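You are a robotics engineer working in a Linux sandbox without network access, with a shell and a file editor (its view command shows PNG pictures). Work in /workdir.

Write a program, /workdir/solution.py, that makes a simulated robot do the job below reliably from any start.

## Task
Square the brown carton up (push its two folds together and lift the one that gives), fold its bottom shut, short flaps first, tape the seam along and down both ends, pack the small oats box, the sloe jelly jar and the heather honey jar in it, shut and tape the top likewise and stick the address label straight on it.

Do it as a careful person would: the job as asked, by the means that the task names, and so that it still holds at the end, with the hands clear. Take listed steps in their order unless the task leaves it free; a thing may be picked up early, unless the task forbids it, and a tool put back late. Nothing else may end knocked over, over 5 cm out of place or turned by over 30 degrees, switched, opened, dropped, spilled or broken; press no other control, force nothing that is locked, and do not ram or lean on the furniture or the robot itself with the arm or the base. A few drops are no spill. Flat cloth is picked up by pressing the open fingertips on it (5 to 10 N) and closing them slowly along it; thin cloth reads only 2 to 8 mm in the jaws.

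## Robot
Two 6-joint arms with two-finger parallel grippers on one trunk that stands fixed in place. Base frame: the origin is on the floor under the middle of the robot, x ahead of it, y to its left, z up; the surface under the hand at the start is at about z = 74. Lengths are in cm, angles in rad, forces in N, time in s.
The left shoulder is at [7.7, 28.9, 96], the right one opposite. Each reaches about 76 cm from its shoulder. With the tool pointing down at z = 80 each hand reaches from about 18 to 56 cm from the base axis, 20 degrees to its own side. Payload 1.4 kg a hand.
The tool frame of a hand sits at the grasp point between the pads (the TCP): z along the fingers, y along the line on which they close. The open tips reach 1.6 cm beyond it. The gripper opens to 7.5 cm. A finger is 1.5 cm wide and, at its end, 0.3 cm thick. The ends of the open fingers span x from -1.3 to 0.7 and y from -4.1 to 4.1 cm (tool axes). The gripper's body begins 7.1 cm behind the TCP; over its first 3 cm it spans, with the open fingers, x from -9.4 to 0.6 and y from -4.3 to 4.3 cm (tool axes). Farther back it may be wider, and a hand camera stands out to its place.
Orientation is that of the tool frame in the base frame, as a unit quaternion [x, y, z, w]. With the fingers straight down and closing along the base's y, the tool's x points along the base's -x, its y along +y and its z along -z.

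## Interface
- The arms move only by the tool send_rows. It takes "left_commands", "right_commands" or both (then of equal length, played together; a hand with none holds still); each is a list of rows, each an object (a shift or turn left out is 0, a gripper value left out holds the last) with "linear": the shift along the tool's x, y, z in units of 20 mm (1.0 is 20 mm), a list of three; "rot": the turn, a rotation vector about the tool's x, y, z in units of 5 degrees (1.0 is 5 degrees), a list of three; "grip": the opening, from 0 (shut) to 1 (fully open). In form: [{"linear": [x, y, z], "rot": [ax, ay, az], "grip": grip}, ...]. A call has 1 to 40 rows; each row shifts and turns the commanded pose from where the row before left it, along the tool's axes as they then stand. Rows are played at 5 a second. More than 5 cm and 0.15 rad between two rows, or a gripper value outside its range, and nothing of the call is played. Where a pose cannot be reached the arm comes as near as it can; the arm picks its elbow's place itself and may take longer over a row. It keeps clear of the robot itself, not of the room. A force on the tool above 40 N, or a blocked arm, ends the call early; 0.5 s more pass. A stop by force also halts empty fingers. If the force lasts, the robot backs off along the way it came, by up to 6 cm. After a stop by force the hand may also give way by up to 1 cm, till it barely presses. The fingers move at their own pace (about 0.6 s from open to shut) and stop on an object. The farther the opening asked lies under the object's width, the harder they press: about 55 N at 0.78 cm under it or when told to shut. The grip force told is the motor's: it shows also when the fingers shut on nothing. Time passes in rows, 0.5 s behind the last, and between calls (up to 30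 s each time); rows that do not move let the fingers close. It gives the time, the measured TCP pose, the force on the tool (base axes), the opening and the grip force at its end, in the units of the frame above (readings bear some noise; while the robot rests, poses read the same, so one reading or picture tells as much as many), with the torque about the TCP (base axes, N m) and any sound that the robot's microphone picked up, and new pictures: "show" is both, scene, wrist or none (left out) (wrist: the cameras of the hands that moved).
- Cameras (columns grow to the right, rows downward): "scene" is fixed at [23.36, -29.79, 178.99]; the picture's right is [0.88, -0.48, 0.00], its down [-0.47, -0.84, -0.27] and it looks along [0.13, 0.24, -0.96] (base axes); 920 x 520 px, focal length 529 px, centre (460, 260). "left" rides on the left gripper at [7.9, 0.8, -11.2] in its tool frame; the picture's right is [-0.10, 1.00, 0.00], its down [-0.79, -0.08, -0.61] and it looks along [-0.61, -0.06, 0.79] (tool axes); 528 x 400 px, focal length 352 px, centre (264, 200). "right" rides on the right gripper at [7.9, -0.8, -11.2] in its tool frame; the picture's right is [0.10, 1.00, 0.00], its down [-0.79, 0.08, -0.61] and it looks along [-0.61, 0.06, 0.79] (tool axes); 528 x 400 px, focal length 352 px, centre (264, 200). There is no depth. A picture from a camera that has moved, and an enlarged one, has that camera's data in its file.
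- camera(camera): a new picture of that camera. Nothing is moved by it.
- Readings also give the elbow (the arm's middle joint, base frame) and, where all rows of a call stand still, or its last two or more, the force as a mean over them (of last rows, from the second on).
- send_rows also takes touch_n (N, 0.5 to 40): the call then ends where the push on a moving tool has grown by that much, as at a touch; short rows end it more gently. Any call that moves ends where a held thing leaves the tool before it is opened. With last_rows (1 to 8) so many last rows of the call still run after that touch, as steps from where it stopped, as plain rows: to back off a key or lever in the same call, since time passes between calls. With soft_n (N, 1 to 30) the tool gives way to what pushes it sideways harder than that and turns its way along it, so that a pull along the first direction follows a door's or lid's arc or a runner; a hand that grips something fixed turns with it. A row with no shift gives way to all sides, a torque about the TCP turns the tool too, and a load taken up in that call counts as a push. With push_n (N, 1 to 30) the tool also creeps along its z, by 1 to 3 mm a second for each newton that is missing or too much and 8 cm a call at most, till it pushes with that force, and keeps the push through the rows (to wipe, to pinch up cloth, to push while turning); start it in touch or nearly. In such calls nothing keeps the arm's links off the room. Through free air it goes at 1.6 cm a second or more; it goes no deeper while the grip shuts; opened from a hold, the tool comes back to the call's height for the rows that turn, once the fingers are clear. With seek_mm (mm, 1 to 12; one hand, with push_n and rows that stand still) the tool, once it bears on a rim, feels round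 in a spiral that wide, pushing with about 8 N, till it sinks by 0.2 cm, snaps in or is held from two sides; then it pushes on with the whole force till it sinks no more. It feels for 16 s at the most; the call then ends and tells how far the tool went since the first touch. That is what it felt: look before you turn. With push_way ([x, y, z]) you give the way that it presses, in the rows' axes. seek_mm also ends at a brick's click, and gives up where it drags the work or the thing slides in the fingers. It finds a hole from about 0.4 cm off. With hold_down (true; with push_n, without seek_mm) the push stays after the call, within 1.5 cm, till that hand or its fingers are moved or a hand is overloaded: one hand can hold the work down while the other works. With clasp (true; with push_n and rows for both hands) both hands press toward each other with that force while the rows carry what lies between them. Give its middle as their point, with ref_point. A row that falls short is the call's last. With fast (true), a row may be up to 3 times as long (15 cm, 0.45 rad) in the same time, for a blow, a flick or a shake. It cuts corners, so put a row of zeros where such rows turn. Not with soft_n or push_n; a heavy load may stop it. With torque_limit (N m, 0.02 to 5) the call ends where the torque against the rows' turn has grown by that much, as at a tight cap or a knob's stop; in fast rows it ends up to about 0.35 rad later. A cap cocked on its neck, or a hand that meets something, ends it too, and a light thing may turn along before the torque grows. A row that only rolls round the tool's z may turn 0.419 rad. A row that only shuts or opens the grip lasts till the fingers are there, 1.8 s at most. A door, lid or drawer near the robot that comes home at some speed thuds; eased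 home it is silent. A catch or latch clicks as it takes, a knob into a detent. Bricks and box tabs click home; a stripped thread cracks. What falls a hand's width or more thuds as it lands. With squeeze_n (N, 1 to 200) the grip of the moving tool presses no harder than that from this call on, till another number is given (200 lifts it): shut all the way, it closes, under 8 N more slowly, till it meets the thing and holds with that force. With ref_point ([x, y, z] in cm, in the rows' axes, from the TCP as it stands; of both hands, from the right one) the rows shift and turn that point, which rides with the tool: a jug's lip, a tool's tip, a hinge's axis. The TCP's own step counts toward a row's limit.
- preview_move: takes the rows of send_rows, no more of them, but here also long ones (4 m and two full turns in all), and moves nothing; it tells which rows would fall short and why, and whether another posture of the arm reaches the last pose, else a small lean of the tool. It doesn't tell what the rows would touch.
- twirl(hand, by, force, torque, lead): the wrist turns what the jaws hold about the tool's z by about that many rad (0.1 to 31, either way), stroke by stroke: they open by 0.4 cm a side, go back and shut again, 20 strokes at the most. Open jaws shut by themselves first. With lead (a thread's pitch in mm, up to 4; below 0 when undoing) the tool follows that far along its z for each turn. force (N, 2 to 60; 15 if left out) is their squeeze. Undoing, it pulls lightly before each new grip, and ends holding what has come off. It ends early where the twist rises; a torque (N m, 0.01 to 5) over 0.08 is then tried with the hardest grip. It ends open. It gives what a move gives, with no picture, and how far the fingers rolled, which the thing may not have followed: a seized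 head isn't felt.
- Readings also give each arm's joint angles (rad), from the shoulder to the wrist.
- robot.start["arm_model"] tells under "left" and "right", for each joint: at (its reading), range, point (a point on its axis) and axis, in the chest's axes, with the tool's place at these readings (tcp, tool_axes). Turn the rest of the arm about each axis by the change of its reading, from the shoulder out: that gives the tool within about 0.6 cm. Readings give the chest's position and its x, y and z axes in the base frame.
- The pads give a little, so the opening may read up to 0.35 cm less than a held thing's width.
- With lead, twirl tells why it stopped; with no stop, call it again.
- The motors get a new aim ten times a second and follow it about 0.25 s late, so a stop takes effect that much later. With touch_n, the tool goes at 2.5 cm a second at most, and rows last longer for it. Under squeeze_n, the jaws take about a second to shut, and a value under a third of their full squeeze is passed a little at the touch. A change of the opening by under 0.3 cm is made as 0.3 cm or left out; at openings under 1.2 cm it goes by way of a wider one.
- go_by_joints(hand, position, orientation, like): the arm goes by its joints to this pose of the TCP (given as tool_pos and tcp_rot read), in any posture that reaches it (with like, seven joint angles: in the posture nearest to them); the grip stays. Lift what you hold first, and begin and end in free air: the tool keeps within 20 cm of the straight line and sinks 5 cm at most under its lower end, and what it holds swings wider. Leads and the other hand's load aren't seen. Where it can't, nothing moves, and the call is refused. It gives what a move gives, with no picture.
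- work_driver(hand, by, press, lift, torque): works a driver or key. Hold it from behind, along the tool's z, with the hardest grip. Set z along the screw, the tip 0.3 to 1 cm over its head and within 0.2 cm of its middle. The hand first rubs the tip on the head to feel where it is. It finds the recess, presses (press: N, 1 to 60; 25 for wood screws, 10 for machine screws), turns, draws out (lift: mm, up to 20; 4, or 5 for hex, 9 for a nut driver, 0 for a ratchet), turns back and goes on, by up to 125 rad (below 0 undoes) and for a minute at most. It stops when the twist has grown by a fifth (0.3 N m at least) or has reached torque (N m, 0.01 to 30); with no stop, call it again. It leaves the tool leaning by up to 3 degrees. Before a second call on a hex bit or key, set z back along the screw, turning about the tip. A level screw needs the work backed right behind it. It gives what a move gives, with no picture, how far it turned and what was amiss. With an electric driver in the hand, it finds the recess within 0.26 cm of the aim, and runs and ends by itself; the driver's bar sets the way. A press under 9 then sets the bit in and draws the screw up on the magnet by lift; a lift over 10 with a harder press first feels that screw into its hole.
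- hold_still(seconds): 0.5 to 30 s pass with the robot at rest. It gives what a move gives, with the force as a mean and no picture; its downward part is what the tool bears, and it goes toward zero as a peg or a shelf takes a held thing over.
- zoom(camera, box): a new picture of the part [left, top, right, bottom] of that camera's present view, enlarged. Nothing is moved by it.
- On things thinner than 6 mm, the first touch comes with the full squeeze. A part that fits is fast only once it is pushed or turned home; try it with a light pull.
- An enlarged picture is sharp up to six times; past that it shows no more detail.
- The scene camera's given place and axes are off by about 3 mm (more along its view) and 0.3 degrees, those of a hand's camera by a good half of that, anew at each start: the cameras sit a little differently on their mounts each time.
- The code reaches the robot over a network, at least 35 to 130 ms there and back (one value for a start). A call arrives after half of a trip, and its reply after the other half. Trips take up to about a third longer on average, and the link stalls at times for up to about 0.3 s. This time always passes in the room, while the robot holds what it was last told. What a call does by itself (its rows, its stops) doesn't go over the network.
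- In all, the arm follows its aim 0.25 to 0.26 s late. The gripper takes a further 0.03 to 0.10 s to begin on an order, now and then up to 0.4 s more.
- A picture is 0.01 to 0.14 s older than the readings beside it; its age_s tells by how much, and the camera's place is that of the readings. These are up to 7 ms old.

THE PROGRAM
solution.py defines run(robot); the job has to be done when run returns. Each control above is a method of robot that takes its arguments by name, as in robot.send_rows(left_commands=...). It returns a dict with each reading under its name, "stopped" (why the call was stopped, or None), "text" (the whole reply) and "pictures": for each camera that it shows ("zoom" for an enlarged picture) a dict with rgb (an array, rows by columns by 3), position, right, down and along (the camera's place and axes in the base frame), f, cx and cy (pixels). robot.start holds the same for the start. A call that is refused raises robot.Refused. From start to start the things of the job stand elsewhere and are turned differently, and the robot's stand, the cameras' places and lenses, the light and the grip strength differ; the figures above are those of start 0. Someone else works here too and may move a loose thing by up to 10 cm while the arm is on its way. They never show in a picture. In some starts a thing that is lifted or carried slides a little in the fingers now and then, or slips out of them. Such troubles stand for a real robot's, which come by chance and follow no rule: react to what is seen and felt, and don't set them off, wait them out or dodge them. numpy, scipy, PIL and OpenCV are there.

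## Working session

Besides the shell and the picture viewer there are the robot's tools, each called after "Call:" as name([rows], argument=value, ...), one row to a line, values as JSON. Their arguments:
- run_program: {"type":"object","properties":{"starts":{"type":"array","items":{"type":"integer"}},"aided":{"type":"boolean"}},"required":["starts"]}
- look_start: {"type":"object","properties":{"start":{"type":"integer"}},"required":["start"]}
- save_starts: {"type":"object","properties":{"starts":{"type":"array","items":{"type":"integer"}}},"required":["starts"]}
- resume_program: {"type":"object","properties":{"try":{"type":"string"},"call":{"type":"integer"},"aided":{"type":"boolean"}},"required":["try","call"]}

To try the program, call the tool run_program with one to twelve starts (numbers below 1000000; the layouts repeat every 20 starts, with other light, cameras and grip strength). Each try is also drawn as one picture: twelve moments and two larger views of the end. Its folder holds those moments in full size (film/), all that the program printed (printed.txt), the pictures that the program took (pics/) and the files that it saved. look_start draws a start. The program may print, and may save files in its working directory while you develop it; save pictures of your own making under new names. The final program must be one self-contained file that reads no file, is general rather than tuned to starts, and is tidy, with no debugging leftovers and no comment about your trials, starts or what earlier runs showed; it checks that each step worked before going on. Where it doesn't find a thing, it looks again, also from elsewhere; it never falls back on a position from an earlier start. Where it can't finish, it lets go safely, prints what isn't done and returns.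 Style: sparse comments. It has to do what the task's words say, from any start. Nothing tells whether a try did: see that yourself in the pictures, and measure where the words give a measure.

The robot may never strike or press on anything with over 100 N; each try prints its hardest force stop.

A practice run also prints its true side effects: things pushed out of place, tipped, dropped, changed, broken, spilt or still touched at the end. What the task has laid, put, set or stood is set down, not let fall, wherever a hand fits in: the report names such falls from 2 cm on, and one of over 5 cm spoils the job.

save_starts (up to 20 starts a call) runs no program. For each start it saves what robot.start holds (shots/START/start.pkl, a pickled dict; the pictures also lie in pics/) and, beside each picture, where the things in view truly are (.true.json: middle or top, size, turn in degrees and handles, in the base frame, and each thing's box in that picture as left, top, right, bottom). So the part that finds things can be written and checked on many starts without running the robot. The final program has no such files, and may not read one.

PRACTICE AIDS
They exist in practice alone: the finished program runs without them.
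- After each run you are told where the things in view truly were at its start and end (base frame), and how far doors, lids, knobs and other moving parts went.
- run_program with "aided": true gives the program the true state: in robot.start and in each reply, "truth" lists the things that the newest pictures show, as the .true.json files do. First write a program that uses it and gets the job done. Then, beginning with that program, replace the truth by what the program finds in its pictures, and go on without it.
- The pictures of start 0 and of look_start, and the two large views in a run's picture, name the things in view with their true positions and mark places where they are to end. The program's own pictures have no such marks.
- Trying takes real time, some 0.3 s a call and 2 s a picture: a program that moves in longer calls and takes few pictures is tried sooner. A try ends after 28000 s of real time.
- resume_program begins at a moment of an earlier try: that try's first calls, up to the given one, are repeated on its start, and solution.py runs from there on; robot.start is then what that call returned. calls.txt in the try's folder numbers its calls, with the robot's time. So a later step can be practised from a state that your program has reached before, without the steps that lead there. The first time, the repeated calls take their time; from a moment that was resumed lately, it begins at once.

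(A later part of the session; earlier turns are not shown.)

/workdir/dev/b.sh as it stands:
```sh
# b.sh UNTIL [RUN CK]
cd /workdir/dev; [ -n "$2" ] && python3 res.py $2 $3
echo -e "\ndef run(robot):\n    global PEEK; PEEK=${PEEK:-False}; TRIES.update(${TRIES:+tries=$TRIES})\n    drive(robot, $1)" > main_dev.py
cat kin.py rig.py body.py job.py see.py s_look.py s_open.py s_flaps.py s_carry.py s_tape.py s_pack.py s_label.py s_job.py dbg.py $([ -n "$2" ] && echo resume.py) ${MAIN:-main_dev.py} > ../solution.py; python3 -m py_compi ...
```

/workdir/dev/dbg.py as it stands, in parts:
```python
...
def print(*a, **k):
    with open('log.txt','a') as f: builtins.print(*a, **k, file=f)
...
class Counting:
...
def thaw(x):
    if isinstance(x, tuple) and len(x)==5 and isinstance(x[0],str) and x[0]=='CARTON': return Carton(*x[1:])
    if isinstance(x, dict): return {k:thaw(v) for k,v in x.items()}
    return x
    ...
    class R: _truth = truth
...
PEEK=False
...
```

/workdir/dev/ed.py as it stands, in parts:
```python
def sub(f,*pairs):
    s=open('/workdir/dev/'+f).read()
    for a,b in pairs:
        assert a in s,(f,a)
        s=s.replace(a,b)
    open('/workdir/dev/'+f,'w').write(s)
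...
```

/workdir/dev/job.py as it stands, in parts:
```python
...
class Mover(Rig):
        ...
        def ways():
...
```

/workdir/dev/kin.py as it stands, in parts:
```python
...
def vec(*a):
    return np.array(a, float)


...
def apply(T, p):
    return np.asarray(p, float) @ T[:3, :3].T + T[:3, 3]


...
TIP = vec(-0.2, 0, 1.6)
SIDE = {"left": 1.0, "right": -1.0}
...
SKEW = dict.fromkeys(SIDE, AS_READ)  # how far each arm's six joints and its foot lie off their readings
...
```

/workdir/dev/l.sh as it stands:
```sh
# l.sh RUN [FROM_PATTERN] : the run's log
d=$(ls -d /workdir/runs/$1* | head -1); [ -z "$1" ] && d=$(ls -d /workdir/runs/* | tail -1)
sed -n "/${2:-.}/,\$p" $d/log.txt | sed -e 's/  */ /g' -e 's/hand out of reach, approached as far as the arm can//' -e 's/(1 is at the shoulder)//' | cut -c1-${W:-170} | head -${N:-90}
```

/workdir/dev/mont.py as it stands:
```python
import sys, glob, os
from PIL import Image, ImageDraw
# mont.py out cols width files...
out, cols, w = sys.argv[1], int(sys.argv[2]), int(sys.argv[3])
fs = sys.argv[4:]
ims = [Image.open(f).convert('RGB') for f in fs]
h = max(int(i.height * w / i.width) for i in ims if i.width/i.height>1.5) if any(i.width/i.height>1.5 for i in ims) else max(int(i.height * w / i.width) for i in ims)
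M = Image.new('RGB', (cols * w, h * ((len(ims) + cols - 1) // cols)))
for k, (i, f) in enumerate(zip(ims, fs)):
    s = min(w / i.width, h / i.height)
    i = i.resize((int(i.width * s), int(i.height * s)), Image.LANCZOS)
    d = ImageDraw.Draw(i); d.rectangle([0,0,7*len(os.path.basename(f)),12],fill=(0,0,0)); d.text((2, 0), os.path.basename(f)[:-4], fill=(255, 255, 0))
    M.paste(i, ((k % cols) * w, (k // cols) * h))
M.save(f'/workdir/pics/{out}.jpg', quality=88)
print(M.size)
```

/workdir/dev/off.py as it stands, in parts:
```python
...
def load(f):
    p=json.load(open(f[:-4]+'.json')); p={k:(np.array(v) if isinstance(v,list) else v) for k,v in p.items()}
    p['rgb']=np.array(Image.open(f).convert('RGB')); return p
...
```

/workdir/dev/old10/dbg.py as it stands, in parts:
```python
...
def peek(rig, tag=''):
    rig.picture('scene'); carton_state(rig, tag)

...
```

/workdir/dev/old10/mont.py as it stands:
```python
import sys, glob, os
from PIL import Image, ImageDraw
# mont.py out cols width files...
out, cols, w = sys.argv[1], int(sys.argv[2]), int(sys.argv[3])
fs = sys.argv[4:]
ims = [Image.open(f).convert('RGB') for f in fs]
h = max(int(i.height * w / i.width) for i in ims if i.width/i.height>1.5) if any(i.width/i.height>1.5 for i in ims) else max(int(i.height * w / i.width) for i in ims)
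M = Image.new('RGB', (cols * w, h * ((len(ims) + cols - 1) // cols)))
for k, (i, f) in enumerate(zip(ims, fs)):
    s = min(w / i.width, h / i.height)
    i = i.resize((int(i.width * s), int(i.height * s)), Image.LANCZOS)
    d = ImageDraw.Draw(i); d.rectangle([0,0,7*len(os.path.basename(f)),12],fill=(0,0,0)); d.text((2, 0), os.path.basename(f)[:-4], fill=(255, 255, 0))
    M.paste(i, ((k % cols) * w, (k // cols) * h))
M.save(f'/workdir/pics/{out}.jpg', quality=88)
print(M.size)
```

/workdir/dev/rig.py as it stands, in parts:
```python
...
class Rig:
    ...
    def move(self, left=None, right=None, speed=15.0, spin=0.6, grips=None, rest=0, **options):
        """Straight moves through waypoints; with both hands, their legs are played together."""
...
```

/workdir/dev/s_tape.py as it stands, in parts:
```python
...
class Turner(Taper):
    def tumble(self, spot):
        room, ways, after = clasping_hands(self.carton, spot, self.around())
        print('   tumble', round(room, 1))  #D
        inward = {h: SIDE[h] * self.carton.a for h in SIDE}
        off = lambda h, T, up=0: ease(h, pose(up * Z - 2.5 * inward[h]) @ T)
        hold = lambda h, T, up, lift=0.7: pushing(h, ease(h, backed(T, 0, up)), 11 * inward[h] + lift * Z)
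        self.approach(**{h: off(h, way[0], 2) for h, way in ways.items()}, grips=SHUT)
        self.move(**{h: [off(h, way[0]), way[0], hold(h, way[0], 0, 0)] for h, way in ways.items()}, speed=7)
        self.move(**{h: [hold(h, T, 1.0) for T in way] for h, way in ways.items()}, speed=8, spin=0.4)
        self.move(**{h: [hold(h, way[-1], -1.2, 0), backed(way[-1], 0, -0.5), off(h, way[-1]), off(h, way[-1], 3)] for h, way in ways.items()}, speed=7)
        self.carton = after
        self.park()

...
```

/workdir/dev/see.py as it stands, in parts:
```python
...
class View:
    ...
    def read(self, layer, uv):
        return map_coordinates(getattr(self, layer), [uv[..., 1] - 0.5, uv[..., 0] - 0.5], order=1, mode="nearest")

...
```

View /workdir/runs/097_start27/film.png

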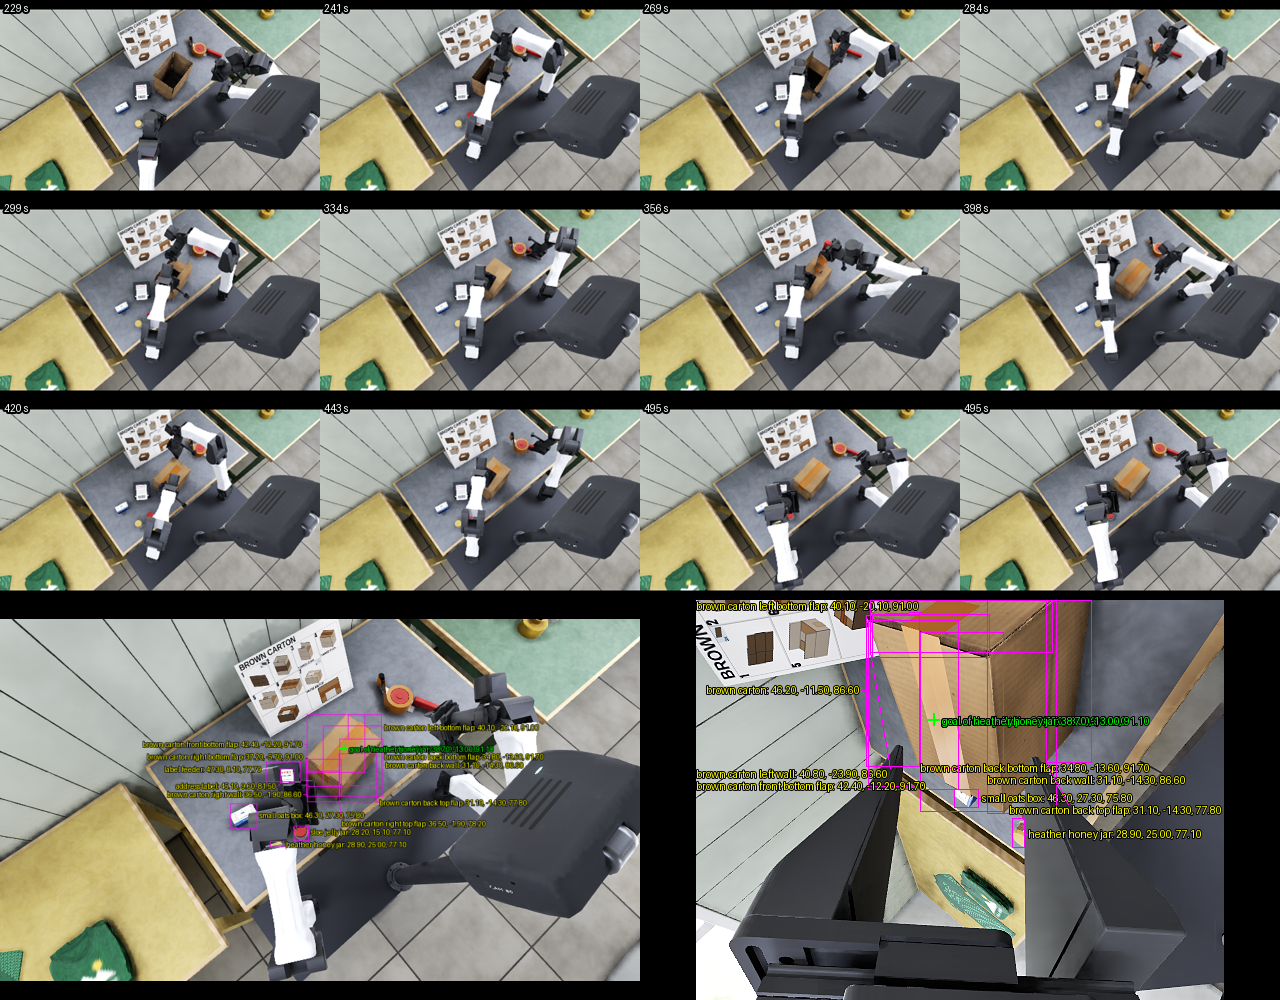

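```bash
cd /workdir/runs/097_start27; ls pics | tail -8; ls film; cd /workdir/dev; python3 mont.py z 2 640 $(ls /workdir/runs/097_start27/pics/*.png | tail -4)
```

```text
410_right.json
410_right.png
411_zoom.json
411_zoom.png
412_left.json
412_left.png
413_right.json
413_right.png
00_229s.png
01_241s.png
02_269s.png
03_284s.png
04_299s.png
05_334s.png
06_356s.png
07_398s.png
08_420s.png
09_443s.png
10_495s.png
11_495s.png
(1280, 722)
```

View /workdir/pics/z.jpg

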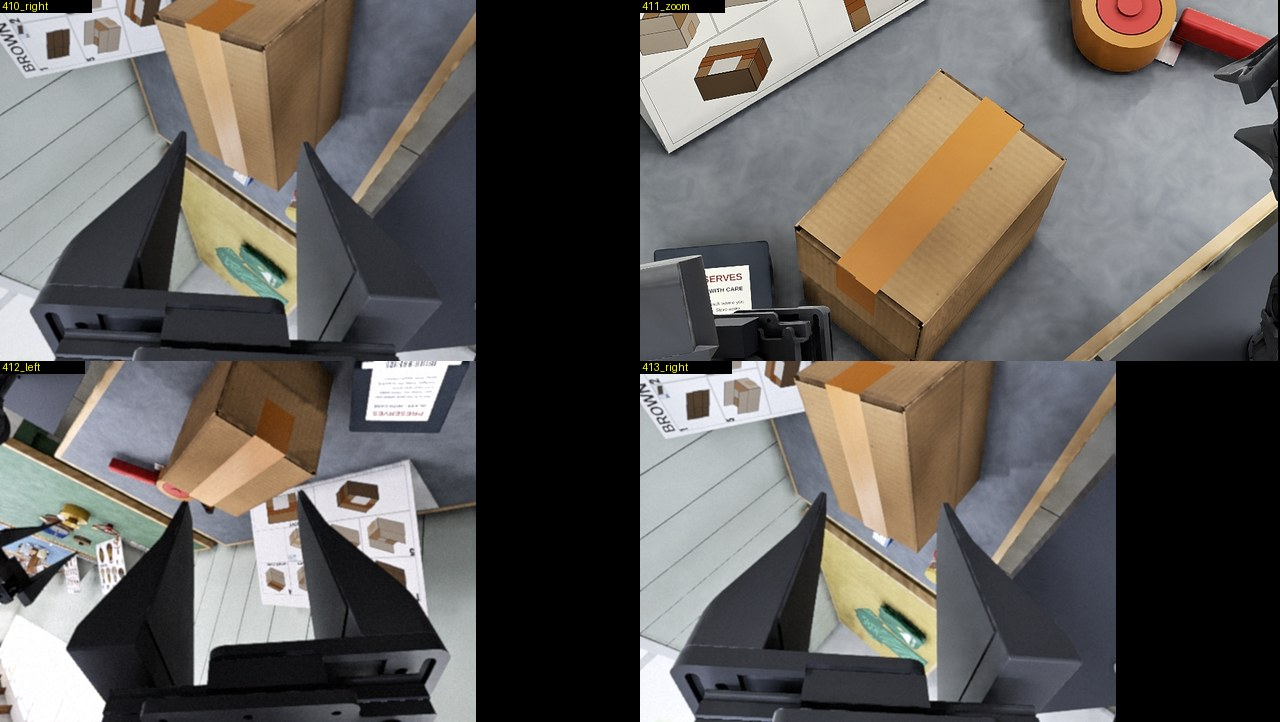

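```bash
cd /workdir/dev; cat s_pack.py s_label.py; TRIES=1 ./b.sh 20 97 9
```

```text
# ---------------------------------------------------------------- packing

BERTHS = {"oats": (2.0, 4.0), "sloe": (5.8, -2.5), "honey": (-0.3, -2.5)}
FLOOR = -4.5


def stowing(carton, name, blocks):
    """For each hold that gets the thing to its berth: its cost, and the berth with the lean that keeps the hand off the flaps."""
    (a, b), found = BERTHS[name], []
    for tilt in (0, -8, -16, -24, -32):
        variants, hold = [], holding(name, tilt)
        for more in (0, 3, -3):
            lean = rad(3.6 * b + more)
            berth = carton.T @ pose((a, b, FLOOR + GOODS[name][1] / 2 * abs(math.sin(lean))), turn(X, lean))
            variants.append((abs(more) / 20, [berth @ pose(d * Z) @ hold for d in (0, 3, 6)], berth))
        room, (cost, _, berth) = pick("left", variants, blocks + carton.blocks(), opening=6.0)
        found.append((abs(tilt) / 60 + cost + 2 - room, hold, berth))
    return [f for f in found if f[0] < min(f[0] for f in found) + 0.7]


class Packer(Turner):
    def in_way(self, name, x, swept, carton):
        """By how much a thing at x lacks room: from the carton's way, or for the hand that is to pack it."""
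        lack = 1.5 - clearance(swept, [block(*part) for part in lay(x, LOOKS[name][3])])
        if lack > 0:
            return lack
        holds = [(cost, hold) for cost, hold, _ in self.holds[name]]
        return 1.0 - self.grasp("left", name, x, holds, self.around(name) + carton.blocks())[0]

    def make_room(self, flat):
        """Sets goods aside that are in the way of the work, or where they could not be packed from."""
        carton = standing(self.dock, FACING, UPRIGHT).but(left=-0.5, right=-0.5)
        self.holds = {name: stowing(carton, name, self.fixed()) for name in GOODS}
        swept = [flat.but(blend(self.carton.T, flat.T, s)).cloud() for s in (0.3, 0.65, 1)] if flat is not self.carton else []
        swept += [balls("left", opening_hands(flat, self.fixed(), self.edge)[1])[:-LINKS]]
        swept += [vec((*p, TABLE + 4, 15)) for p in (self.bench, self.dock, (self.bench + flat.wall("front")[0][:2]) / 2)]
        swept = np.vstack(swept)
        for name in sorted(GOODS, key=lambda name: -self.places[name][1]):
            x = self.places[name]
            if self.in_way(name, x, swept, carton) <= 0:
                continue
            holds = [(abs(tilt) / 40 + abs(roll) / 10, holding(name, tilt, roll)) for tilt in (0, -16, 16, -32, 30, -45) for roll in (0, 8, -8, 15, -15)]
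            places = [vec(*p) for p in itertools.product(np.arange(max(22, self.edge + 5), 62, 2.5), np.arange(5, self.end - 4, 2.5))]
            room, spin, hold = self.grasp("left", name, x, holds, self.around(name) + self.carton.blocks())
            for p in sorted(places, key=lambda p: math.dist(p, x[:2]) + math.dist(p, (34, 24))):
                if clearance(vec((*p, TABLE + 3, 7.0)), self.around(name) + self.carton.blocks()) < 0:
                    continue
                turns = [vec(*p, k) for k in np.radians(np.arange(-180, 180, 20))]
                room, (_, _, goal) = pick("left", [(abs(solve("left", on_table(t) @ hold)[0][5]), [on_table(t) @ hold], t) for t in turns], self.around(name), opening=OPENING)
                if room > 1 and self.in_way(name, goal, swept, carton) <= 0:
                    print('   move', name, x, goal)  #D
                    self.take("left", name, [(0, hold)])
                    self.put("left", goal)
                    break
            else: print('   ! no place for', name)  #D

    def stow(self, name):
        options = stowing(self.carton, name, self.around(name))
        self.take("left", name, [(cost, hold) for cost, hold, _ in options])
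        carton, (cost, hold, berth) = self.carton, next(o for o in options if o[1] is self.held["left"][1])
        way = lambda berth, hold: [ease("left", berth @ pose(d * Z) @ hold, inv(hold)[:3, 3]) for d in (18.5, 14, 10, 6, 3, 0)]
        self.travel(left=way(berth, hold)[0])
        hold = self.check_hold("left")
        self.look(hands=["right"], loose=1.0)
        print('   stow', name, round(cost, 1))  #D
        way = way(self.carton.T @ inv(carton.T) @ berth, hold)
        self.go("left", [self.bearing("left", W) for W in way[:-1]], speed=8)
        self.settle("left", way[-2])
        self.go("left", backed(way[-1] @ inv(way[-2]) @ self.aim["left"], 0, -0.7), speed=5)
        short = self.at("left")[2, 3] - way[-1][2, 3]
        print('   short of the floor', round(short, 2))  #D
        self.jaws("left", self.width("left") + 1.3)
        self.unload("left")
        self.go("left", way[-2:0:-1], speed=10)
        if short > 1.5:
            raise Failed(f"the {name} did not go down into the carton")


# ---------------------------------------------------------------- the label

LABEL, NIP, DROOP = vec(11.4, 7.6, 0.02), 1.5, rad(42)


def nipping(p, way):
    return tip(p, axes(way * math.cos(rad(30)) - Z * math.sin(rad(30)), x=np.cross(way, Z)))


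class Labeller(Packer):
    def take_label(self):
        def grasp(x):
            way = heading(x[2])
            return nipping(apply(on_table(x), (NIP - LABEL[0] / 2, 0, 7.5)), way), way
        for _ in range(4):
            before = self.places["label"]
            T, way = grasp(before)
            near = pose(Z - 4 * way) @ T
            self.travel(left=ease("left", backed(near, 0, 3)), grips={"left": 5.0})
            self.go("left", near, speed=8)
            self.settle("left", near, tries=1)
            self.find("label", "left")
            if np.abs((self.places["label"] - before) * (1, 1, 10)).max() < 2:
                break
            self.rise(5, ["left"])
        T, way = grasp(self.places["label"])
        self.go("left", pose(-2.5 * way) @ T, grip=3.0, speed=5)
        self.settle("left", pose(-2.5 * way) @ T)
        self.shift("left", 2.5 * way, speed=4)
        self.jaws("left", 0, squeeze_n=20)
        show(self, 'nipped', ('left',))  #D
        T = self.at("left")
        self.go("left", [ease("left", pose(up * Z - back * way) @ T) for back, up in ((1, 1.5), (3, 3), (6, 5), (10, 8))], speed=4)

    def label_in_hand(self, way):
        """How far the label reaches beyond the fingertips, how far it lies aside and how it is turned; None if it isn't there."""
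        view, p = self.view("left"), apply(self.at("left"), TIP)
        shape = lambda x: [(pose(p + x[3] * Z, turn(Z, azimuth(way)) @ turn(Y, x[4]) @ turn(Z, x[2])) @ pose((x[0] - LABEL[0] / 2, x[1], 0)), LABEL)]
        x, doubt, share = fit([view], shape, (LABEL[0] - NIP, 0, 0, 0, DROOP), (0.7, 1, 0.15, 0.3, 0.2), "white", (2, 1.2, 0.7, 0.4))
        print('   label in hand', x, round(share, 2), doubt)  #D
        return x[:3] if share > 0.25 else None

    def lay_label(self):
        """The far end goes down first; a right fingertip holds it while the left hand draws off."""
        c, top = self.carton, HINGE["front"] + BOARD
        at = lambda a, up, b=0.0: c.o + a * c.a + (b - 3.6) * c.b + (top + up) * Z
        reach, aside, skew = LABEL[0] - NIP, 0.0, 0.0

        def arc(angle):
            way = turn(Z, -skew) @ c.a
            return ease("left", nipping(at(LABEL[0] / 2 - reach * math.cos(rad(angle)), reach * math.sin(rad(angle)) + 0.4, -aside), way))
        self.travel(left=ease("left", backed(arc(45), 0, 4)))
        self.settle("left", ease("left", backed(arc(45), 0, 4)), tries=1)
        seen = self.label_in_hand(level(self.at("left")[:3, 2])[0])
        if seen is None:
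            raise Amiss("the label is not in the fingers")
        reach, aside, skew = seen
        c = self.look(hands=["right"], loose=1.0, bend=0.01)
        for angle in (52, 42, 32, 20, 10, 0):
            self.go("left", arc(angle) @ inv(self.at("left")) @ self.aim["left"], speed=4)
        R = leaning(c, "right", 25)
        dab = lambda a, b, up, force=0: pushing("right", touching(at(a, up, b), R, -Z), -force * Z)
        self.travel(right=dab(3.5, 0, 4), grips={"right": 0})
        self.go("right", [dab(3.5, 0, 0.5), dab(3.5, 0, 0, 6), dab(3.5, 0, 1.5), dab(0.5, 0, 1.5), dab(0.5, 0, 0, 6)], speed=5)
        self.go("left", backed(self.aim["left"], 0, 0.5), grip=1.3, rest=3)
        self.go("left", [pose(up * Z - back * c.a) @ self.aim["left"] for back, up in ((4, 0), (9, 4))], speed=4)
        self.park("left")
        way = [dab(0.5, 0, 1.5)]
        for a, b in ((-2, 0), (-4.6, -2.4), (-4.6, 2.4), (0, 2.4), (0, -2.4), (4.6, -2.4), (4.6, 2.4)):
            way += [dab(a, b, 1.8), dab(a, b, 0, 6), dab(a, b, 1.8)]
        self.go("right", way + [dab(4.6, 2.4, 5)], speed=7)
        self.park("right")

    def label_on_top(self):
        """The label's place on the carton's top and its turn from the seam, or None."""
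        c = self.look(bend=0.01)
        shape = lambda x: [(c.T @ pose((x[0], x[1], HINGE["front"] + BOARD), turn(Z, x[2])), LABEL)]
        x, _, share = fit(self.views, shape, (0, -3.6, 0), (3, 3, 0.3), "white")
        print('   label on top', x, round(share, 2))  #D
        return x if share > 0.35 else None
097_start27 call 369
built
```

Call:
resume_program(try="097_start27", call=369, aided=true)

```text
start 27: the program ran to its end; ended at 529 s after 27 calls; force stops 0; side effects: none; picture: runs/098_start27/film.png
truly, at the start (base frame, cm): brown carton middle [38.3, -16.7, 74.2], turned -110.0 degrees; small oats box middle [46.3, 27.3, 75.8], turned 80.0 degrees; brown carton inside top [34.1, -15.2, 81.8], turned -110.0 degrees; sloe jelly jar middle [28.2, 15.1, 77.1], turned -118.0 degrees; heather honey jar middle [23.0, 27.1, 77.1], turned 69.0 degrees; address label middle [45.1, 9.6, 81.5], turned -124.0 degrees; brown carton left bottom flap middle [31.5, -10.5, 74.8], turned to 0.0 degrees (shut 90.0, open 0.0); brown carton front bottom flap middle [29.9, -13.7, 74.2], turned to 0.0 degrees (shut 90.0, open 0.0); brown carton left wall middle [39.5, -13.4, 74.8], turned to 2.0 degrees (shut 90.0, open 0.0); brown carton back bottom flap middle [24.8, -27.8, 75.1], turned to 0.0 degrees (shut 90.0, open 0.0); brown carton left top flap middle [47.5, -16.3, 74.8], turned to 0.0 degrees (shut 90.0, open 0.0); brown carton back wall middle [33.2, -30.8, 75.1], turned to 178.0 degrees (shut 90.0, open 0.0); brown carton front top flap middle [46.6, -19.7, 74.2], turned to 0.0 degrees (shut 90.0, open 0.0); label feeder middle [47.3, 8.1, 77.7], turned -124.0 degrees; brown carton back top flap middle [41.6, -33.8, 75.1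], turned to 0.0 degrees (shut 90.0, open 0.0)
truly, at the end (base frame, cm): brown carton middle [31.4, -16.0, 74.2], turned 96.0 degrees; small oats box middle [46.3, 27.3, 75.8], turned 80.0 degrees; sloe jelly jar middle [28.2, 15.1, 77.1], turned -118.0 degrees; heather honey jar middle [28.9, 25.0, 77.1], turned 20.0 degrees; address label middle [45.1, 9.6, 81.5], turned -124.0 degrees; brown carton left top flap middle [24.2, -27.9, 81.9], turned to 0.4 degrees (shut 90.0, open 0.0); brown carton left wall middle [32.6, -27.0, 81.9], turned to 89.3 degrees (shut 90.0, open 0.0); brown carton back top flap middle [22.5, -16.8, 89.5], turned to 0.6 degrees (shut 90.0, open 0.0); brown carton back wall middle [31.3, -15.8, 89.5], turned to 90.7 degrees (shut 90.0, open 0.0); label feeder middle [47.3, 8.1, 77.7], turned -124.0 degrees; brown carton right wall middle [30.1, -4.8, 81.9], turned to 89.3 degrees (shut 90.0, open 0.0); brown carton back bottom flap middle [36.3, -15.3, 85.7], turned to 90.5 degrees (shut 90.0, open 0.0); brown carton right bottom flap middle [34.9, -8.1, 81.9], turned to 93.9 degrees (shut 90.0, open 0.0); brown carton right top flap middle [21.7, -5.7, 81.8], turned to -0.0 degrees (shut 90.0, open 0.0); brown carton front top flap middle [22.5, -17.0, 74.2], turned to 1.0 degrees (shut 90.0, open 0.0); brown carton front bottom flap middle [36.4, -15.4, 78.0], turned to 90.6 degrees (shut 90.0, open 0.0)
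truly, parts that move: brown carton left bottom flap turns from 90 (shut) to 0 (open) degrees: 0 at the start, 0 to 95.9 on the way, 94.9 at the end; brown carton front bottom flap turns from 90 (shut) to 0 (open) degrees: 0 at the start, -1.3 to 90.6 on the way, 90.6 at the end; brown carton left wall turns from 90 (shut) to 0 (open) degrees: 2 at the start, 2 to 90.8 on the way, 89.3 at the end; brown carton back bottom flap turns from 90 (shut) to 0 (open) degrees: 0 at the start, 0 to 90.6 on the way, 90.5 at the end; brown carton left top flap turns from 90 (shut) to 0 (open) degrees: 0 at the start, 0 to 0.4 on the way, 0.4 at the end; brown carton back wall turns from 90 (shut) to 0 (open) degrees: 178 at the start, 89.2 to 178 on the way, 90.7 at the end; brown carton front top flap turns from 90 (shut) to 0 (open) degrees: 0 at the start, -0.5 to 3.6 on the way, 1 at the end; brown carton back top flap turns from 90 (shut) to 0 (open) degrees: 0 at the start, 0 to 2.4 on the way, 0.6 at the end
FAILED 9 lay it on its side the carton is not where or as it should be
```

```bash
cd /workdir/dev; ./l.sh 098
```

```text
-- ck 9 call 369 real 0
== lay_over () t495
 look#3 slr [0.54] d0.10 o[ 38.6 -12.9 86.6] yaw-79 th89 err[-0.4 -0.1] 1 th-1 flaps 91 91 94 95 / 91 91 90 90
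 tumble 0.4
 look#6 slr [0.79] d0.10 o[ 38.6 -12.9 86.6] yaw-79 th89 err[-0.4 -0.1] 0 th-1 flaps 91 91 94 95 / 91 91 90 90
 look#9 slr [0.14 0.04] d0.92 o[ 31.3 -15.9 81.9] yaw-84 th89 err[7.1 0.9] 1 th-1 flaps 90 nan 94 95 / 91 91 90 90
 look#12 slr [0.15 0.05] d0.96 o[ 31.3 -15.9 81.9] yaw-84 th89 err[7. 0.9] 1 th-1 flaps 90 nan 94 95 / 91 91 90 90
 wide search 0.34378624 0.15829815963643545
 look#18 slr [0.35] d0.15 o[ 31.3 -15.9 81.9] yaw96 th91 err[-6.7 4.9] 90 th-3 flaps 1 1 0 -0 / 91 91 90 90 lower lnan r94 b91 f90
 AMISS the carton is not where or as it should be
FAILED the carton is not where or as it should be
```

```bash
cd /workdir/dev; ls /workdir/runs/098_start27/film; python3 mont.py z 4 400 $(ls /workdir/runs/098_start27/film/*.png); sed -n '370,400p' /workdir/runs/098_start27/calls.txt | cut -c1-150; cat body.py | sed -n '60,153p'
```

```text
00_288s.png
01_304s.png
02_321s.png
03_345s.png
04_364s.png
05_390s.png
06_436s.png
07_461s.png
08_485s.png
09_513s.png
10_523s.png
11_529s.png
(1600, 750)
370 495.2 s zoom
371 495.3 s camera
372 495.4 s camera
373 504.1 s send_rows
374 504.2 s zoom
375 504.3 s camera
376 504.4 s camera
377 506.7 s send_rows
378 510.5 s send_rows
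379 513.1 s send_rows
380 521.2 s send_rows
381 521.2 s zoom
382 521.3 s camera
383 521.4 s camera
384 522.8 s send_rows
385 522.8 s zoom
386 522.9 s camera
387 523.0 s camera
388 523.3 s camera
389 523.4 s camera
390 523.5 s camera
391 525.4 s zoom
392 525.5 s camera
393 525.6 s camera
394 526.7 s send_rows
395 527.9 s send_rows
396 529.3 s send_rows
def apart(one, other):
    return (np.linalg.norm(one[:, None, :3] - other[:, :3], axis=2) - one[:, None, 3] - other[:, 3]).min()


def between(one, other):
    """Room between the two arms, whose links the robot keeps farther apart than its hands."""
    return apart(*(cloud + np.outer(cloud[:, 3] > 3.5, (0, 0, 0, 0.9)) for cloud in (one, other))) - 1.0


BODY = pose((-4, 0, 55.4)), vec(40, 80, 60)
STAND, MAST = block(pose((-4, 0, 56.5)), (41.6, 87.2, 60)), block(pose((-3, 0, 120)), (22, 26, 80))


def margin(hand, T, blocks=(), opening=0.0, load=(), worked=(), other=None):
    """Least room in cm to the joints' ends, the robot, the table and the blocks; the fingertips may touch `worked`."""
    q, room = solve(hand, T)
    if room < -0.02:
        return 30 * room
    joints = chain(hand, q)[1]
    cloud = balls(hand, T, opening, load, joints)
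    return min(30 * room, clearance(cloud[:-7], [STAND, MAST, *blocks]), apart(cloud[:-12], cloud[-7:]),
               1.0 + (cloud[TIPS:, 2] - cloud[TIPS:, 3]).min() - TABLE, 1.0 + clearance(cloud[TIPS:], worked),
               99 if other is None else between(cloud, other))


# ---------------------------------------------------------------- the carton

LONG, SHORT, BOARD, FLAP = 11.0, 7.5, 0.35, 7.5
HINGE = {"front": 5.08, "back": 5.08, "left": 4.62, "right": 4.62}


class Carton:
    """Its frame has x along the front wall, y from there inward and z toward the end that is worked on."""

    def __init__(self, T, angle=math.pi / 2, flaps=None, lower=None):
        self.T, self.angle = T, angle
        self.flaps = dict(flaps or dict.fromkeys(HINGE, 0.0))
        self.lower = dict(lower or dict.fromkeys(HINGE, 0.0))
        self.a, self.b, self.u, self.o = T[:3].T

    def but(self, T=None, angle=None, **flaps):
        return Carton(self.T if T is None else T, self.angle if angle is None else angle, {**self.flaps, **flaps}, self.lower)

    def wall(self, name):
        """Middle of the wall's inner face, the way along it, its inward normal and half its length."""
        s = self.a * math.cos(self.angle) + self.b * math.sin(self.angle)
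        m = np.cross(s, self.u)
        return {"front": (self.o - SHORT * s, self.a, self.b, LONG), "back": (self.o + SHORT * s, self.a, -self.b, LONG),
                "left": (self.o - LONG * self.a, s, m, SHORT), "right": (self.o + LONG * self.a, s, -m, SHORT)}[name]

    def panels(self):
        """Frame (x along, y toward the free edge, z outward) and size of each wall and flap."""
        found = {}
        for name, h in HINGE.items():
            middle, along, inward, half = self.wall(name)
            parts = {name: (middle, self.u, -inward, 2 * h)}
            for key, up, f in ((name + " flap", self.u, self.flaps[name]), (name + " lower", -self.u, self.lower[name])):
                way = up * math.cos(f) + inward * math.sin(f)
                parts[key] = middle + h * up + FLAP / 2 * way, way, up * math.sin(f) - inward * math.cos(f), FLAP
            for key, (p, way, out, width) in parts.items():
                found[key] = pose(p + BOARD / 2 * out, np.column_stack([along, way, out])), vec(2 * half, width, BOARD)
        return found

    def blocks(self, *skip):
        return [block(*panel) for name, panel in self.panels().items() if name not in skip]

    def cloud(self):
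        grid = vec(*[(x, y, 0) for x in np.linspace(-0.5, 0.5, 6) for y in (-0.5, 0, 0.5)])
        points = np.vstack([apply(T, grid * size) for T, size in self.panels().values()])
        return np.column_stack([points, np.full(len(points), 0.2)])


def level(way):
    way = unit(np.asarray(way) * [1, 1, 0])
    return way, np.cross(Z, way)


def heading(angle):
    return vec(math.cos(angle), math.sin(angle), 0)


def azimuth(way):
    return math.atan2(way[1], way[0])


def lying(front, yaw, angle):
    """The carton on its front wall, whose middle is over this spot, with its bottom toward the robot."""
    a, n = level(heading(yaw))
    o = vec(front[0], front[1], TABLE + BOARD) + SHORT * (a * math.cos(angle) + Z * math.sin(angle))
    return Carton(pose(o, np.column_stack([a, Z, -n])), angle)


def standing(spot, yaw, height, angle=math.pi / 2):
    return Carton(pose((spot[0], spot[1], TABLE + height), turn(Z, yaw)), angle)
```

```bash
cd /workdir/dev; cat ed.py; cat > p1.py <<'E'
from ed import *
sub('s_tape.py',("""        self.move(**{h: [hold(h, T, 1.0) for T in way] for h, way in ways.items()}, speed=8, spin=0.4)
""","""        for k in range(7 * PEEK): self.move(**{h: hold(h, way[k], 1.0) for h, way in ways.items()}, speed=8, spin=0.4); self.peek()  #D
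        if not PEEK: self.move(**{h: [hold(h, T, 1.0) for T in way] for h, way in ways.items()}, speed=8, spin=0.4)
"""))
E
python3 p1.py; PEEK=True TRIES=1 ./b.sh 10 97 9
```

```text
def sub(f,*pairs):
    s=open('/workdir/dev/'+f).read()
    for a,b in pairs:
        assert a in s,(f,a)
        s=s.replace(a,b)
    open('/workdir/dev/'+f,'w').write(s)
def cut(f,a,b,new):
    s=open('/workdir/dev/'+f).read(); i=s.index(a); j=s.index(b,i+1) if b else len(s)
    open('/workdir/dev/'+f,'w').write(s[:i]+new+s[j:])
097_start27 call 369
built
```

Call:
resume_program(try="097_start27", call=369, aided=true)

```text
start 27: the program ran to its end; ended at 526 s after 41 calls; force stops 0; side effects: none; picture: runs/099_start27/film.png
truly, at the start (base frame, cm): brown carton middle [38.3, -16.7, 74.2], turned -110.0 degrees; small oats box middle [46.3, 27.3, 75.8], turned 80.0 degrees; brown carton inside top [34.1, -15.2, 81.8], turned -110.0 degrees; sloe jelly jar middle [28.2, 15.1, 77.1], turned -118.0 degrees; heather honey jar middle [23.0, 27.1, 77.1], turned 69.0 degrees; address label middle [45.1, 9.6, 81.5], turned -124.0 degrees; brown carton left bottom flap middle [31.5, -10.5, 74.8], turned to 0.0 degrees (shut 90.0, open 0.0); brown carton front bottom flap middle [29.9, -13.7, 74.2], turned to 0.0 degrees (shut 90.0, open 0.0); brown carton left wall middle [39.5, -13.4, 74.8], turned to 2.0 degrees (shut 90.0, open 0.0); brown carton back bottom flap middle [24.8, -27.8, 75.1], turned to 0.0 degrees (shut 90.0, open 0.0); brown carton left top flap middle [47.5, -16.3, 74.8], turned to 0.0 degrees (shut 90.0, open 0.0); brown carton back wall middle [33.2, -30.8, 75.1], turned to 178.0 degrees (shut 90.0, open 0.0); brown carton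 front top flap middle [46.6, -19.7, 74.2], turned to 0.0 degrees (shut 90.0, open 0.0); label feeder middle [47.3, 8.1, 77.7], turned -124.0 degrees; brown carton back top flap middle [41.6, -33.8, 75.1], turned to 0.0 degrees (shut 90.0, open 0.0)
truly, at the end (base frame, cm): brown carton middle [34.1, -16.8, 74.2], turned 93.0 degrees; small oats box middle [46.3, 27.3, 75.8], turned 80.0 degrees; sloe jelly jar middle [28.2, 15.1, 77.1], turned -118.0 degrees; address label middle [45.1, 9.6, 81.5], turned -124.0 degrees; brown carton left top flap middle [26.2, -28.3, 81.9], turned to 0.4 degrees (shut 90.0, open 0.0); brown carton left wall middle [34.7, -27.9, 81.9], turned to 89.3 degrees (shut 90.0, open 0.0); brown carton back top flap middle [25.2, -17.1, 89.5], turned to 0.6 degrees (shut 90.0, open 0.0); label feeder middle [47.3, 8.1, 77.7], turned -124.0 degrees; brown carton back wall middle [34.1, -16.6, 89.5], turned to 90.7 degrees (shut 90.0, open 0.0); brown carton right wall middle [33.5, -5.5, 81.9], turned to 89.3 degrees (shut 90.0, open 0.0); brown carton left bottom flap middle [38.8, -23.8, 81.8], turned to 94.6 degrees (shut 90.0, open 0.0); brown carton right top flap middle [25.0, -6.0, 81.8], turned to -0.0 degrees (shut 90.0, open 0.0); brown carton right bottom flap middle [38.1, -9.1, 81.9], turned to 93.6 degrees (shut 90.0, open 0.0); brown carton back bottom flap middle [39.1, -16.3, 85.7], turned to 90.5 degrees (shut 90.0, open 0.0); brown carton front top flap middle [25.2, -17.2, 74.2], turned to 1.0 degrees (shut 90.0, open 0.0); brown carton front bottom flap middle [39.1, -16.5, 78.0], turned to 90.6 degrees (shut 90.0, open 0.0)
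truly, parts that move: brown carton left bottom flap turns from 90 (shut) to 0 (open) degrees: 0 at the start, 0 to 95.2 on the way, 94.6 at the end; brown carton front bottom flap turns from 90 (shut) to 0 (open) degrees: 0 at the start, 0 to 90.6 on the way, 90.6 at the end; brown carton left wall turns from 90 (shut) to 0 (open) degrees: 2 at the start, 2 to 89.3 on the way, 89.3 at the end; brown carton back bottom flap turns from 90 (shut) to 0 (open) degrees: 0 at the start, 0 to 90.6 on the way, 90.5 at the end; brown carton left top flap turns from 90 (shut) to 0 (open) degrees: 0 at the start, 0 to 0.4 on the way, 0.4 at the end; brown carton back wall turns from 90 (shut) to 0 (open) degrees: 178 at the start, 90.7 to 178 on the way, 90.7 at the end; brown carton front top flap turns from 90 (shut) to 0 (open) degrees: 0 at the start, 0 to 1.6 on the way, 1 at the end; brown carton back top flap turns from 90 (shut) to 0 (open) degrees: 0 at the start, 0 to 0.6 on the way, 0.6 at the end
reached 10
```

```bash
cd /workdir/dev; ./l.sh 099
```

```text
-- ck 9 call 369 real 0
== lay_over () t495
 look#3 slr [0.55] d0.10 o[ 38.6 -12.9 86.6] yaw-79 th89 err[-0.4 -0.1] 1 th-1 flaps 91 91 94 95 / 91 91 90 90
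 tumble 0.4
 look#6 slr [0.77] d0.10 o[ 38.6 -12.9 86.6] yaw-79 th89 err[-0.4 -0.1] 0 th-1 flaps 91 91 94 95 / 91 91 90 90
 peek#9 o[ 38.5 -12.8 87. ] yaw-78 u[0.02 0.03] th89 91 91 94 95 l[-11.1 -5.3 -0.9] r[11.5 -5.5 -1.8]
 peek#12 o[ 38.3 -12.8 88.8] yaw-78 u[0.29 0.11] th89 90 91 94 95 l[-11.2 -5.3 -1.4] r[11.4 -5.4 -1.9]
 peek#15 o[ 32.6 -14.7 85.3] yaw-79 u[-0.93 -0.15] th91 0 0 -0 0 l[-11.2 6.3 1.8] r[11.4 4.8 1.3]
 peek#18 o[ 32.8 -15.8 81.9] yaw-82 u[0.99 0.13] th89 90 91 94 95 l[-13.1 -9. -0.4] r[ 9.2 -11. 1.3]
 peek#21 o[ 32.8 -15.8 81.9] yaw-82 u[-0.99 -0.13] th91 1 0 -0 0 l[-10.9 13.7 -0.6] r[ 7.1 11.6 -0.8]
 peek#24 o[ 32.8 -15.8 81.9] yaw-82 u[-0.99 -0.13] th91 1 0 -0 0 l[-11. 11.9 -1.8] r[ 7. 10.5 -1.9]
 peek#27 o[ 32.8 -15.8 81.9] yaw-82 u[-0.99 -0.13] th91 nan 0 -0 0 l[-11.1 9.1 -3. ] r[ 6.9 8.2 -4.1]
 look#30 slr [0.52 0.05] d0.12 o[ 34. -16.7 81.9] yaw-87 th89 err[-0.4 -0. ] 1 th-1 flaps 90 nan 94 95 / 91 91 90 90
```

```bash
cd /workdir/dev; grep -ln "def tumble" -r . | head; grep -A34 "def tumble" $(grep -ln "def tumble" old10/*.py | head -1) | head -80; grep -B2 -A16 "^def pushing" kin.py rig.py body.py
```

```text
./old10/s_tape.py
./s_tape.py
def tumbled(carton, spot, s):
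    """The carton part of the way through a quarter turn that takes its top away from the robot."""
    c = carton.but(pose(carton.o + s * (vec(*spot[:2], carton.o[2]) - carton.o), turn(carton.a, -s * math.pi / 2) @ carton.T[:3, :3]))
    return c.but(pose((TABLE + BOARD / 2 - c.cloud()[:, 2].min()) * Z) @ c.T)


def clasping_hands(carton, spot, blocks):
    """Fingertips on the end walls, at places from which the carton hangs a quarter turn on."""
    parts = np.linspace(0, 1, 7)
    states, rooms, ways = [tumbled(carton, spot, s) for s in parts], [], {}
    pivot = vec(0, -5.2, -2.0)
    for hand in SIDE:
        inward, variants = SIDE[hand] * carton.a, []
        for slope, middle, roll in itertools.product((25, 35, 45), range(-30, 16, 15), (0, 45, 135, 180, -45, -135)):
            way = []
            for c, s in zip(states, parts):
                down = turn(carton.a, rad(middle - 50 * (s - 0.5))) @ -Z
                R = axes(math.cos(rad(slope)) * inward + math.sin(rad(slope)) * down, x=np.cross(inward, down)) @ turn(Z, rad(roll))
                way.append(touching(apply(c.T, pivot) - (LONG + BOARD) * inward, R, inward))
            cramped = max(0, 1.6 - min(margin(hand, way[k], worked=states[k].blocks()) for k in (0, 6)))
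            variants.append((slope / 60 + abs(middle) / 100 + abs(math.sin(rad(roll))) + cramped, way[::2], way))
        room, (cost, _, ways[hand]) = pick(hand, variants, blocks)
        rooms.append(room - cost)
    return min(rooms), ways, states[-1]


class Turner(Taper):
    def tumble(self, spot):
        room, ways, after = clasping_hands(self.carton, spot, self.around()); print('   tumble', room, *[self.carton.T[:3,:3].T@w[0][:3,k] for w in ways.values() for k in (2,0)])
        inward = {h: SIDE[h] * self.carton.a for h in SIDE}
        off = lambda h, T, up=0: ease(h, pose(up * Z - 2.5 * inward[h]) @ T)
        hold = lambda h, T, up, lift=0.7: pushing(h, ease(h, backed(T, 0, up)), 11 * inward[h] + lift * Z)
        self.travel(**{h: off(h, way[0], 2) for h, way in ways.items()}, grips={"left": 0, "right": 0})
        self.move(**{h: [off(h, way[0]), way[0], hold(h, way[0], 0, 0)] for h, way in ways.items()}, speed=7); show(self,'clasp'); self.look()
        self.move(**{h: [hold(h, T, 1.0) for T in way] for h, way in ways.items()}, speed=8, spin=0.4); show(self,'turned'); self.look(after)
        self.move(**{h: [hold(h, way[-1], -1.2, 0), backed(way[-1], 0, -0.5), off(h, way[-1]), off(h, way[-1], 3)] for h, way in ways.items()}, speed=7)
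        self.look(after)

    def spin(self, spot, by):
        room, ways, after = spinning_hands(self.carton, spot, by, self.around()); print('   spin', room)
        self.travel(**{h: ease(h, pose(4 * Z - 2 * way[0][1]) @ way[0][0]) for h, way in ways.items()}, grips={"left": 0, "right": 0})
        self.move(**{h: [pose(-2 * way[0][1]) @ way[0][0]] + [pushing(h, T, 0.8 * inward) for T, inward in way] for h, way in ways.items()}, speed=8)
        self.move(**{h: [ease(h, pose(up * Z - 2.5 * way[-1][1]) @ way[-1][0]) for up in (0, 5)] for h, way in ways.items()}, speed=10)
        self.look(after)
body.py-
body.py-
body.py:def pushing(hand, T, *loads):
body.py-    """The aim that brings the soft arm to T while it exerts these (force, tool point) loads."""
body.py-    q = solve(hand, T)[0]
body.py-    here, near = chain(hand, q)[0], [chain(hand, q + 1e-4 * d)[0] for d in np.eye(6)]
body.py-    torque = np.zeros(6)
body.py-    for load in loads:
body.py-        force, at = load if isinstance(load, tuple) else (load, TIP)
body.py-        torque += [(apply(N, at) - apply(here, at)) @ force / 1e-2 for N in near]
body.py-    return chain(hand, np.clip(q + torque / STIFF, LOW + 0.02, HIGH - 0.02))[0]
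body.py-
body.py-
body.py-# ---------------------------------------------------------------- room to move
body.py-
body.py-FINGER = vec((-0.3, 0.15, 1.2, 0.4), (-0.3, 0.3, 0.0, 0.6), (-1.8, 0.3, -0.4, 0.6), (-0.2, 0.6, -1.8, 0.8), (-2.2, 0.6, -2.2, 0.8),
body.py-             (-4.2, 0.7, -2.4, 0.8), (-0.6, 1.2, -4.0, 1.2), (-3.4, 1.2, -4.4, 1.2), (-6.2, 1.2, -4.2, 1.2),
body.py-             (-0.9, 1.6, -6.0, 1.6), (-4.4, 1.6, -6.0, 1.6), (-7.9, 1.6, -6.0, 1.6))
body.py-PALM = vec(*[(x, y, -7.9, 1.3) for x in (-8.4, -4.4, -0.4) for y in (-3.3, 0, 3.3)],
```

```bash
cd /workdir/dev; cat off.py; cat > e1.py <<'E'
exec(open('off.py').read())
L=pickle.load(open('/workdir/runs/099_start27/log.pkl','rb'))
for i in range(5,27,3):
    l=L[i]; SKEW.update(l['skew']); c=thaw(l['carton']); R=c.T[:3,:3].T
    print(i+1,l['last']['time'],*[f"{h[0]} p{(R@(apply(l[h],TIP)-c.o)).round(1)} aim{(R@(apply(l['aim'][h],TIP)-apply(l[h],TIP))).round(1)} F{(R@vec(*l['last'][h+'_contact_force'])).round(0)} z{(R@l[h][:3,2]).round(1)} x{(R@l[h][:3,0]).round(1)}\n    " for h in SIDE])
E
python3 e1.py; cd /workdir/runs/099_start27/pics; ls *zoom.png | tail -9
```

```text
import glob,os,sys,pickle,time,json
SRC='kin rig body job see s_look s_open s_flaps s_carry s_tape s_pack s_label s_job dbg'.split()
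exec(''.join(open(f'/workdir/dev/{f}.py').read() for f in SRC)); print=say
from PIL import Image
def load(f):
    p=json.load(open(f[:-4]+'.json')); p={k:(np.array(v) if isinstance(v,list) else v) for k,v in p.items()}
    p['rgb']=np.array(Image.open(f).convert('RGB')); return p
def save(im,name='z'): Image.fromarray(im).save(f'/workdir/pics/{name}.jpg',quality=88)
def rundir(r): return glob.glob('/workdir/runs/%s*'%(r if '_' in str(r) else '%03d_'%int(r)))[0]
def blank():
    j=Job.__new__(Job); j.things,j.places,j.held={}, {}, dict.fromkeys(SIDE); j.load,j.weight={h:() for h in SIDE},{h:() for h in SIDE}; return j
def layout(n):
    tr,edge,end=pickle.load(open('/workdir/dev/layouts.pkl','rb'))[n]
    j=blank(); j.edge,j.end=edge,end
    for k,x in tr.items():
        if k=='flat': j.carton=lying(x,x[2],rad(2))
        else: j.note(k,x)
    return j
def at_ck(r,k):
    R=pickle.load(open(rundir(r)+f'/ck_{k}.pkl','rb')); j=blank(); j.__dict__.update(thaw(R['mem'])); SKEW.update(R['skew']); return j
def logged(r):
    d=rundir(r); L=pickle.load(open(d+'/log.pkl','rb'))
    fs=sorted(glob.glob(d+'/pics/*.png'),key=lambda f:int(os.path.basename(f).split('_')[0]))[-len(L):]
    return list(zip(fs,L))
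def grid(ims,cols,w):
    h=int(w*ims[0].shape[0]/ims[0].shape[1]); ims=[cv2.resize(i,(w,h),interpolation=cv2.INTER_AREA) for i in ims]
    while len(ims)%cols: ims.append(0*ims[0])
    save(np.vstack([np.hstack(ims[i:i+cols]) for i in range(0,len(ims),cols)]))
6 504.0 l p[-14.4  -4.9  -0.3] aim[ 0.4 -0.2  0.6] F[-1. -0.  2.] z[ 0.9  0.1 -0.4] x[-0.   1.   0.2]
     r p[14.6 -5.1  0.7] aim[-0.2 -0.  -0.7] F[ 1. -0.  0.] z[-0.7  0.5 -0.5] x[-0.5  0.2  0.8]
    
9 507.5 l p[-11.2  -5.2  -0.6] aim[ 2.7 -1.   4.8] F[-11.   1.  -3.] z[ 0.9  0.1 -0.4] x[-0.   1.   0.2]
     r p[11.4 -5.2 -0.9] aim[-2.3 -1.4  0.6] F[ 8.  1. -1.] z[-0.7  0.5 -0.5] x[-0.5  0.2  0.8]
    
12 508.9 l p[-11.3  -5.5   2.1] aim[ 2.7 -0.8  5.2] F[-11.  -3.  -1.] z[ 0.9  0.  -0.4] x[0. 1. 0.]
     r p[11.2 -5.6  2.6] aim[-2.2 -1.3  0.3] F[10. -0. -2.] z[-0.7  0.4 -0.6] x[-0.5  0.3  0.8]
    
15 510.3 l p[-11.3  -5.4   4. ] aim[ 2.5 -0.7  5.2] F[-9. -1. -2.] z[ 0.9 -0.  -0.4] x[-0.   1.  -0.1]
     r p[11.3 -5.5  4.8] aim[-2.3 -1.3  0.3] F[9. 1. 0.] z[-0.7  0.3 -0.6] x[-0.5  0.4  0.8]
    
18 511.5 l p[-11.5  -5.4   4.2] aim[ 2.5 -0.1  5.6] F[ 0. -1. -5.] z[ 0.9 -0.1 -0.4] x[ 0.   1.  -0.3]
     r p[10.9 -5.2  6.3] aim[-2.  -1.1  0. ] F[ 0. -2. -1.] z[-0.7  0.2 -0.6] x[-0.5  0.5  0.7]
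    
21 512.7 l p[-9.1 -4.6  8.9] aim[0.1 0.  0.4] F[-1. -3. -1.] z[ 0.9 -0.2 -0.3] x[ 0.1  1.  -0.3]
     r p[ 8.8 -5.6  6.8] aim[ 0.   0.1 -0.5] F[-1. -3. -0.] z[-0.8  0.1 -0.6] x[-0.4  0.6  0.6]
    
24 514.0 l p[-9.2 -3.4  7.1] aim[0.1 0.1 0.4] F[-2. -3.  0.] z[ 0.9 -0.2 -0.3] x[ 0.1  0.9 -0.4]
     r p[ 8.8 -4.4  5.7] aim[-0.1  0.1 -0.6] F[-1. -4.  0.] z[-0.8 -0.  -0.6] x[-0.5  0.7  0.5]
    
27 515.4 l p[-9.2 -2.1  4.4] aim[0.1 0.2 0.4] F[-1. -1. -1.] z[ 0.9 -0.3 -0.2] x[ 0.1  0.8 -0.5]
     r p[ 8.9 -2.2  3.5] aim[ 0.1 -0.  -1.2] F[-2. -3.  2.] z[-0.8 -0.1 -0.6] x[-0.5  0.8  0.4]
    
420_zoom.png
425_zoom.png
429_zoom.png
433_zoom.png
437_zoom.png
441_zoom.png
445_zoom.png
449_zoom.png
455_zoom.png
```

```bash
cd /workdir/runs/099_start27/pics; ls | grep png | sed -n '1,200p' | tail -30 | tr '\n' ' '; cd /workdir/dev; P=/workdir/runs/099_start27/pics; python3 mont.py z 3 520 $P/429_zoom.png $P/430_left.png $P/431_right.png $P/433_zoom.png $P/434_left.png $P/435_right.png $P/437_zoom.png $P/438_left.png $P/439_right.png
```

```text
416_zoom.png 417_left.png 418_right.png 420_zoom.png 421_left.png 422_right.png 425_zoom.png 426_left.png 427_right.png 429_zoom.png 430_left.png 431_right.png 433_zoom.png 434_left.png 435_right.png 437_zoom.png 438_left.png 439_right.png 441_zoom.png 442_left.png 443_right.png 445_zoom.png 446_left.png 447_right.png 449_zoom.png 450_left.png 451_right.png 455_zoom.png 456_left.png 457_right.png (1560, 879)
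```

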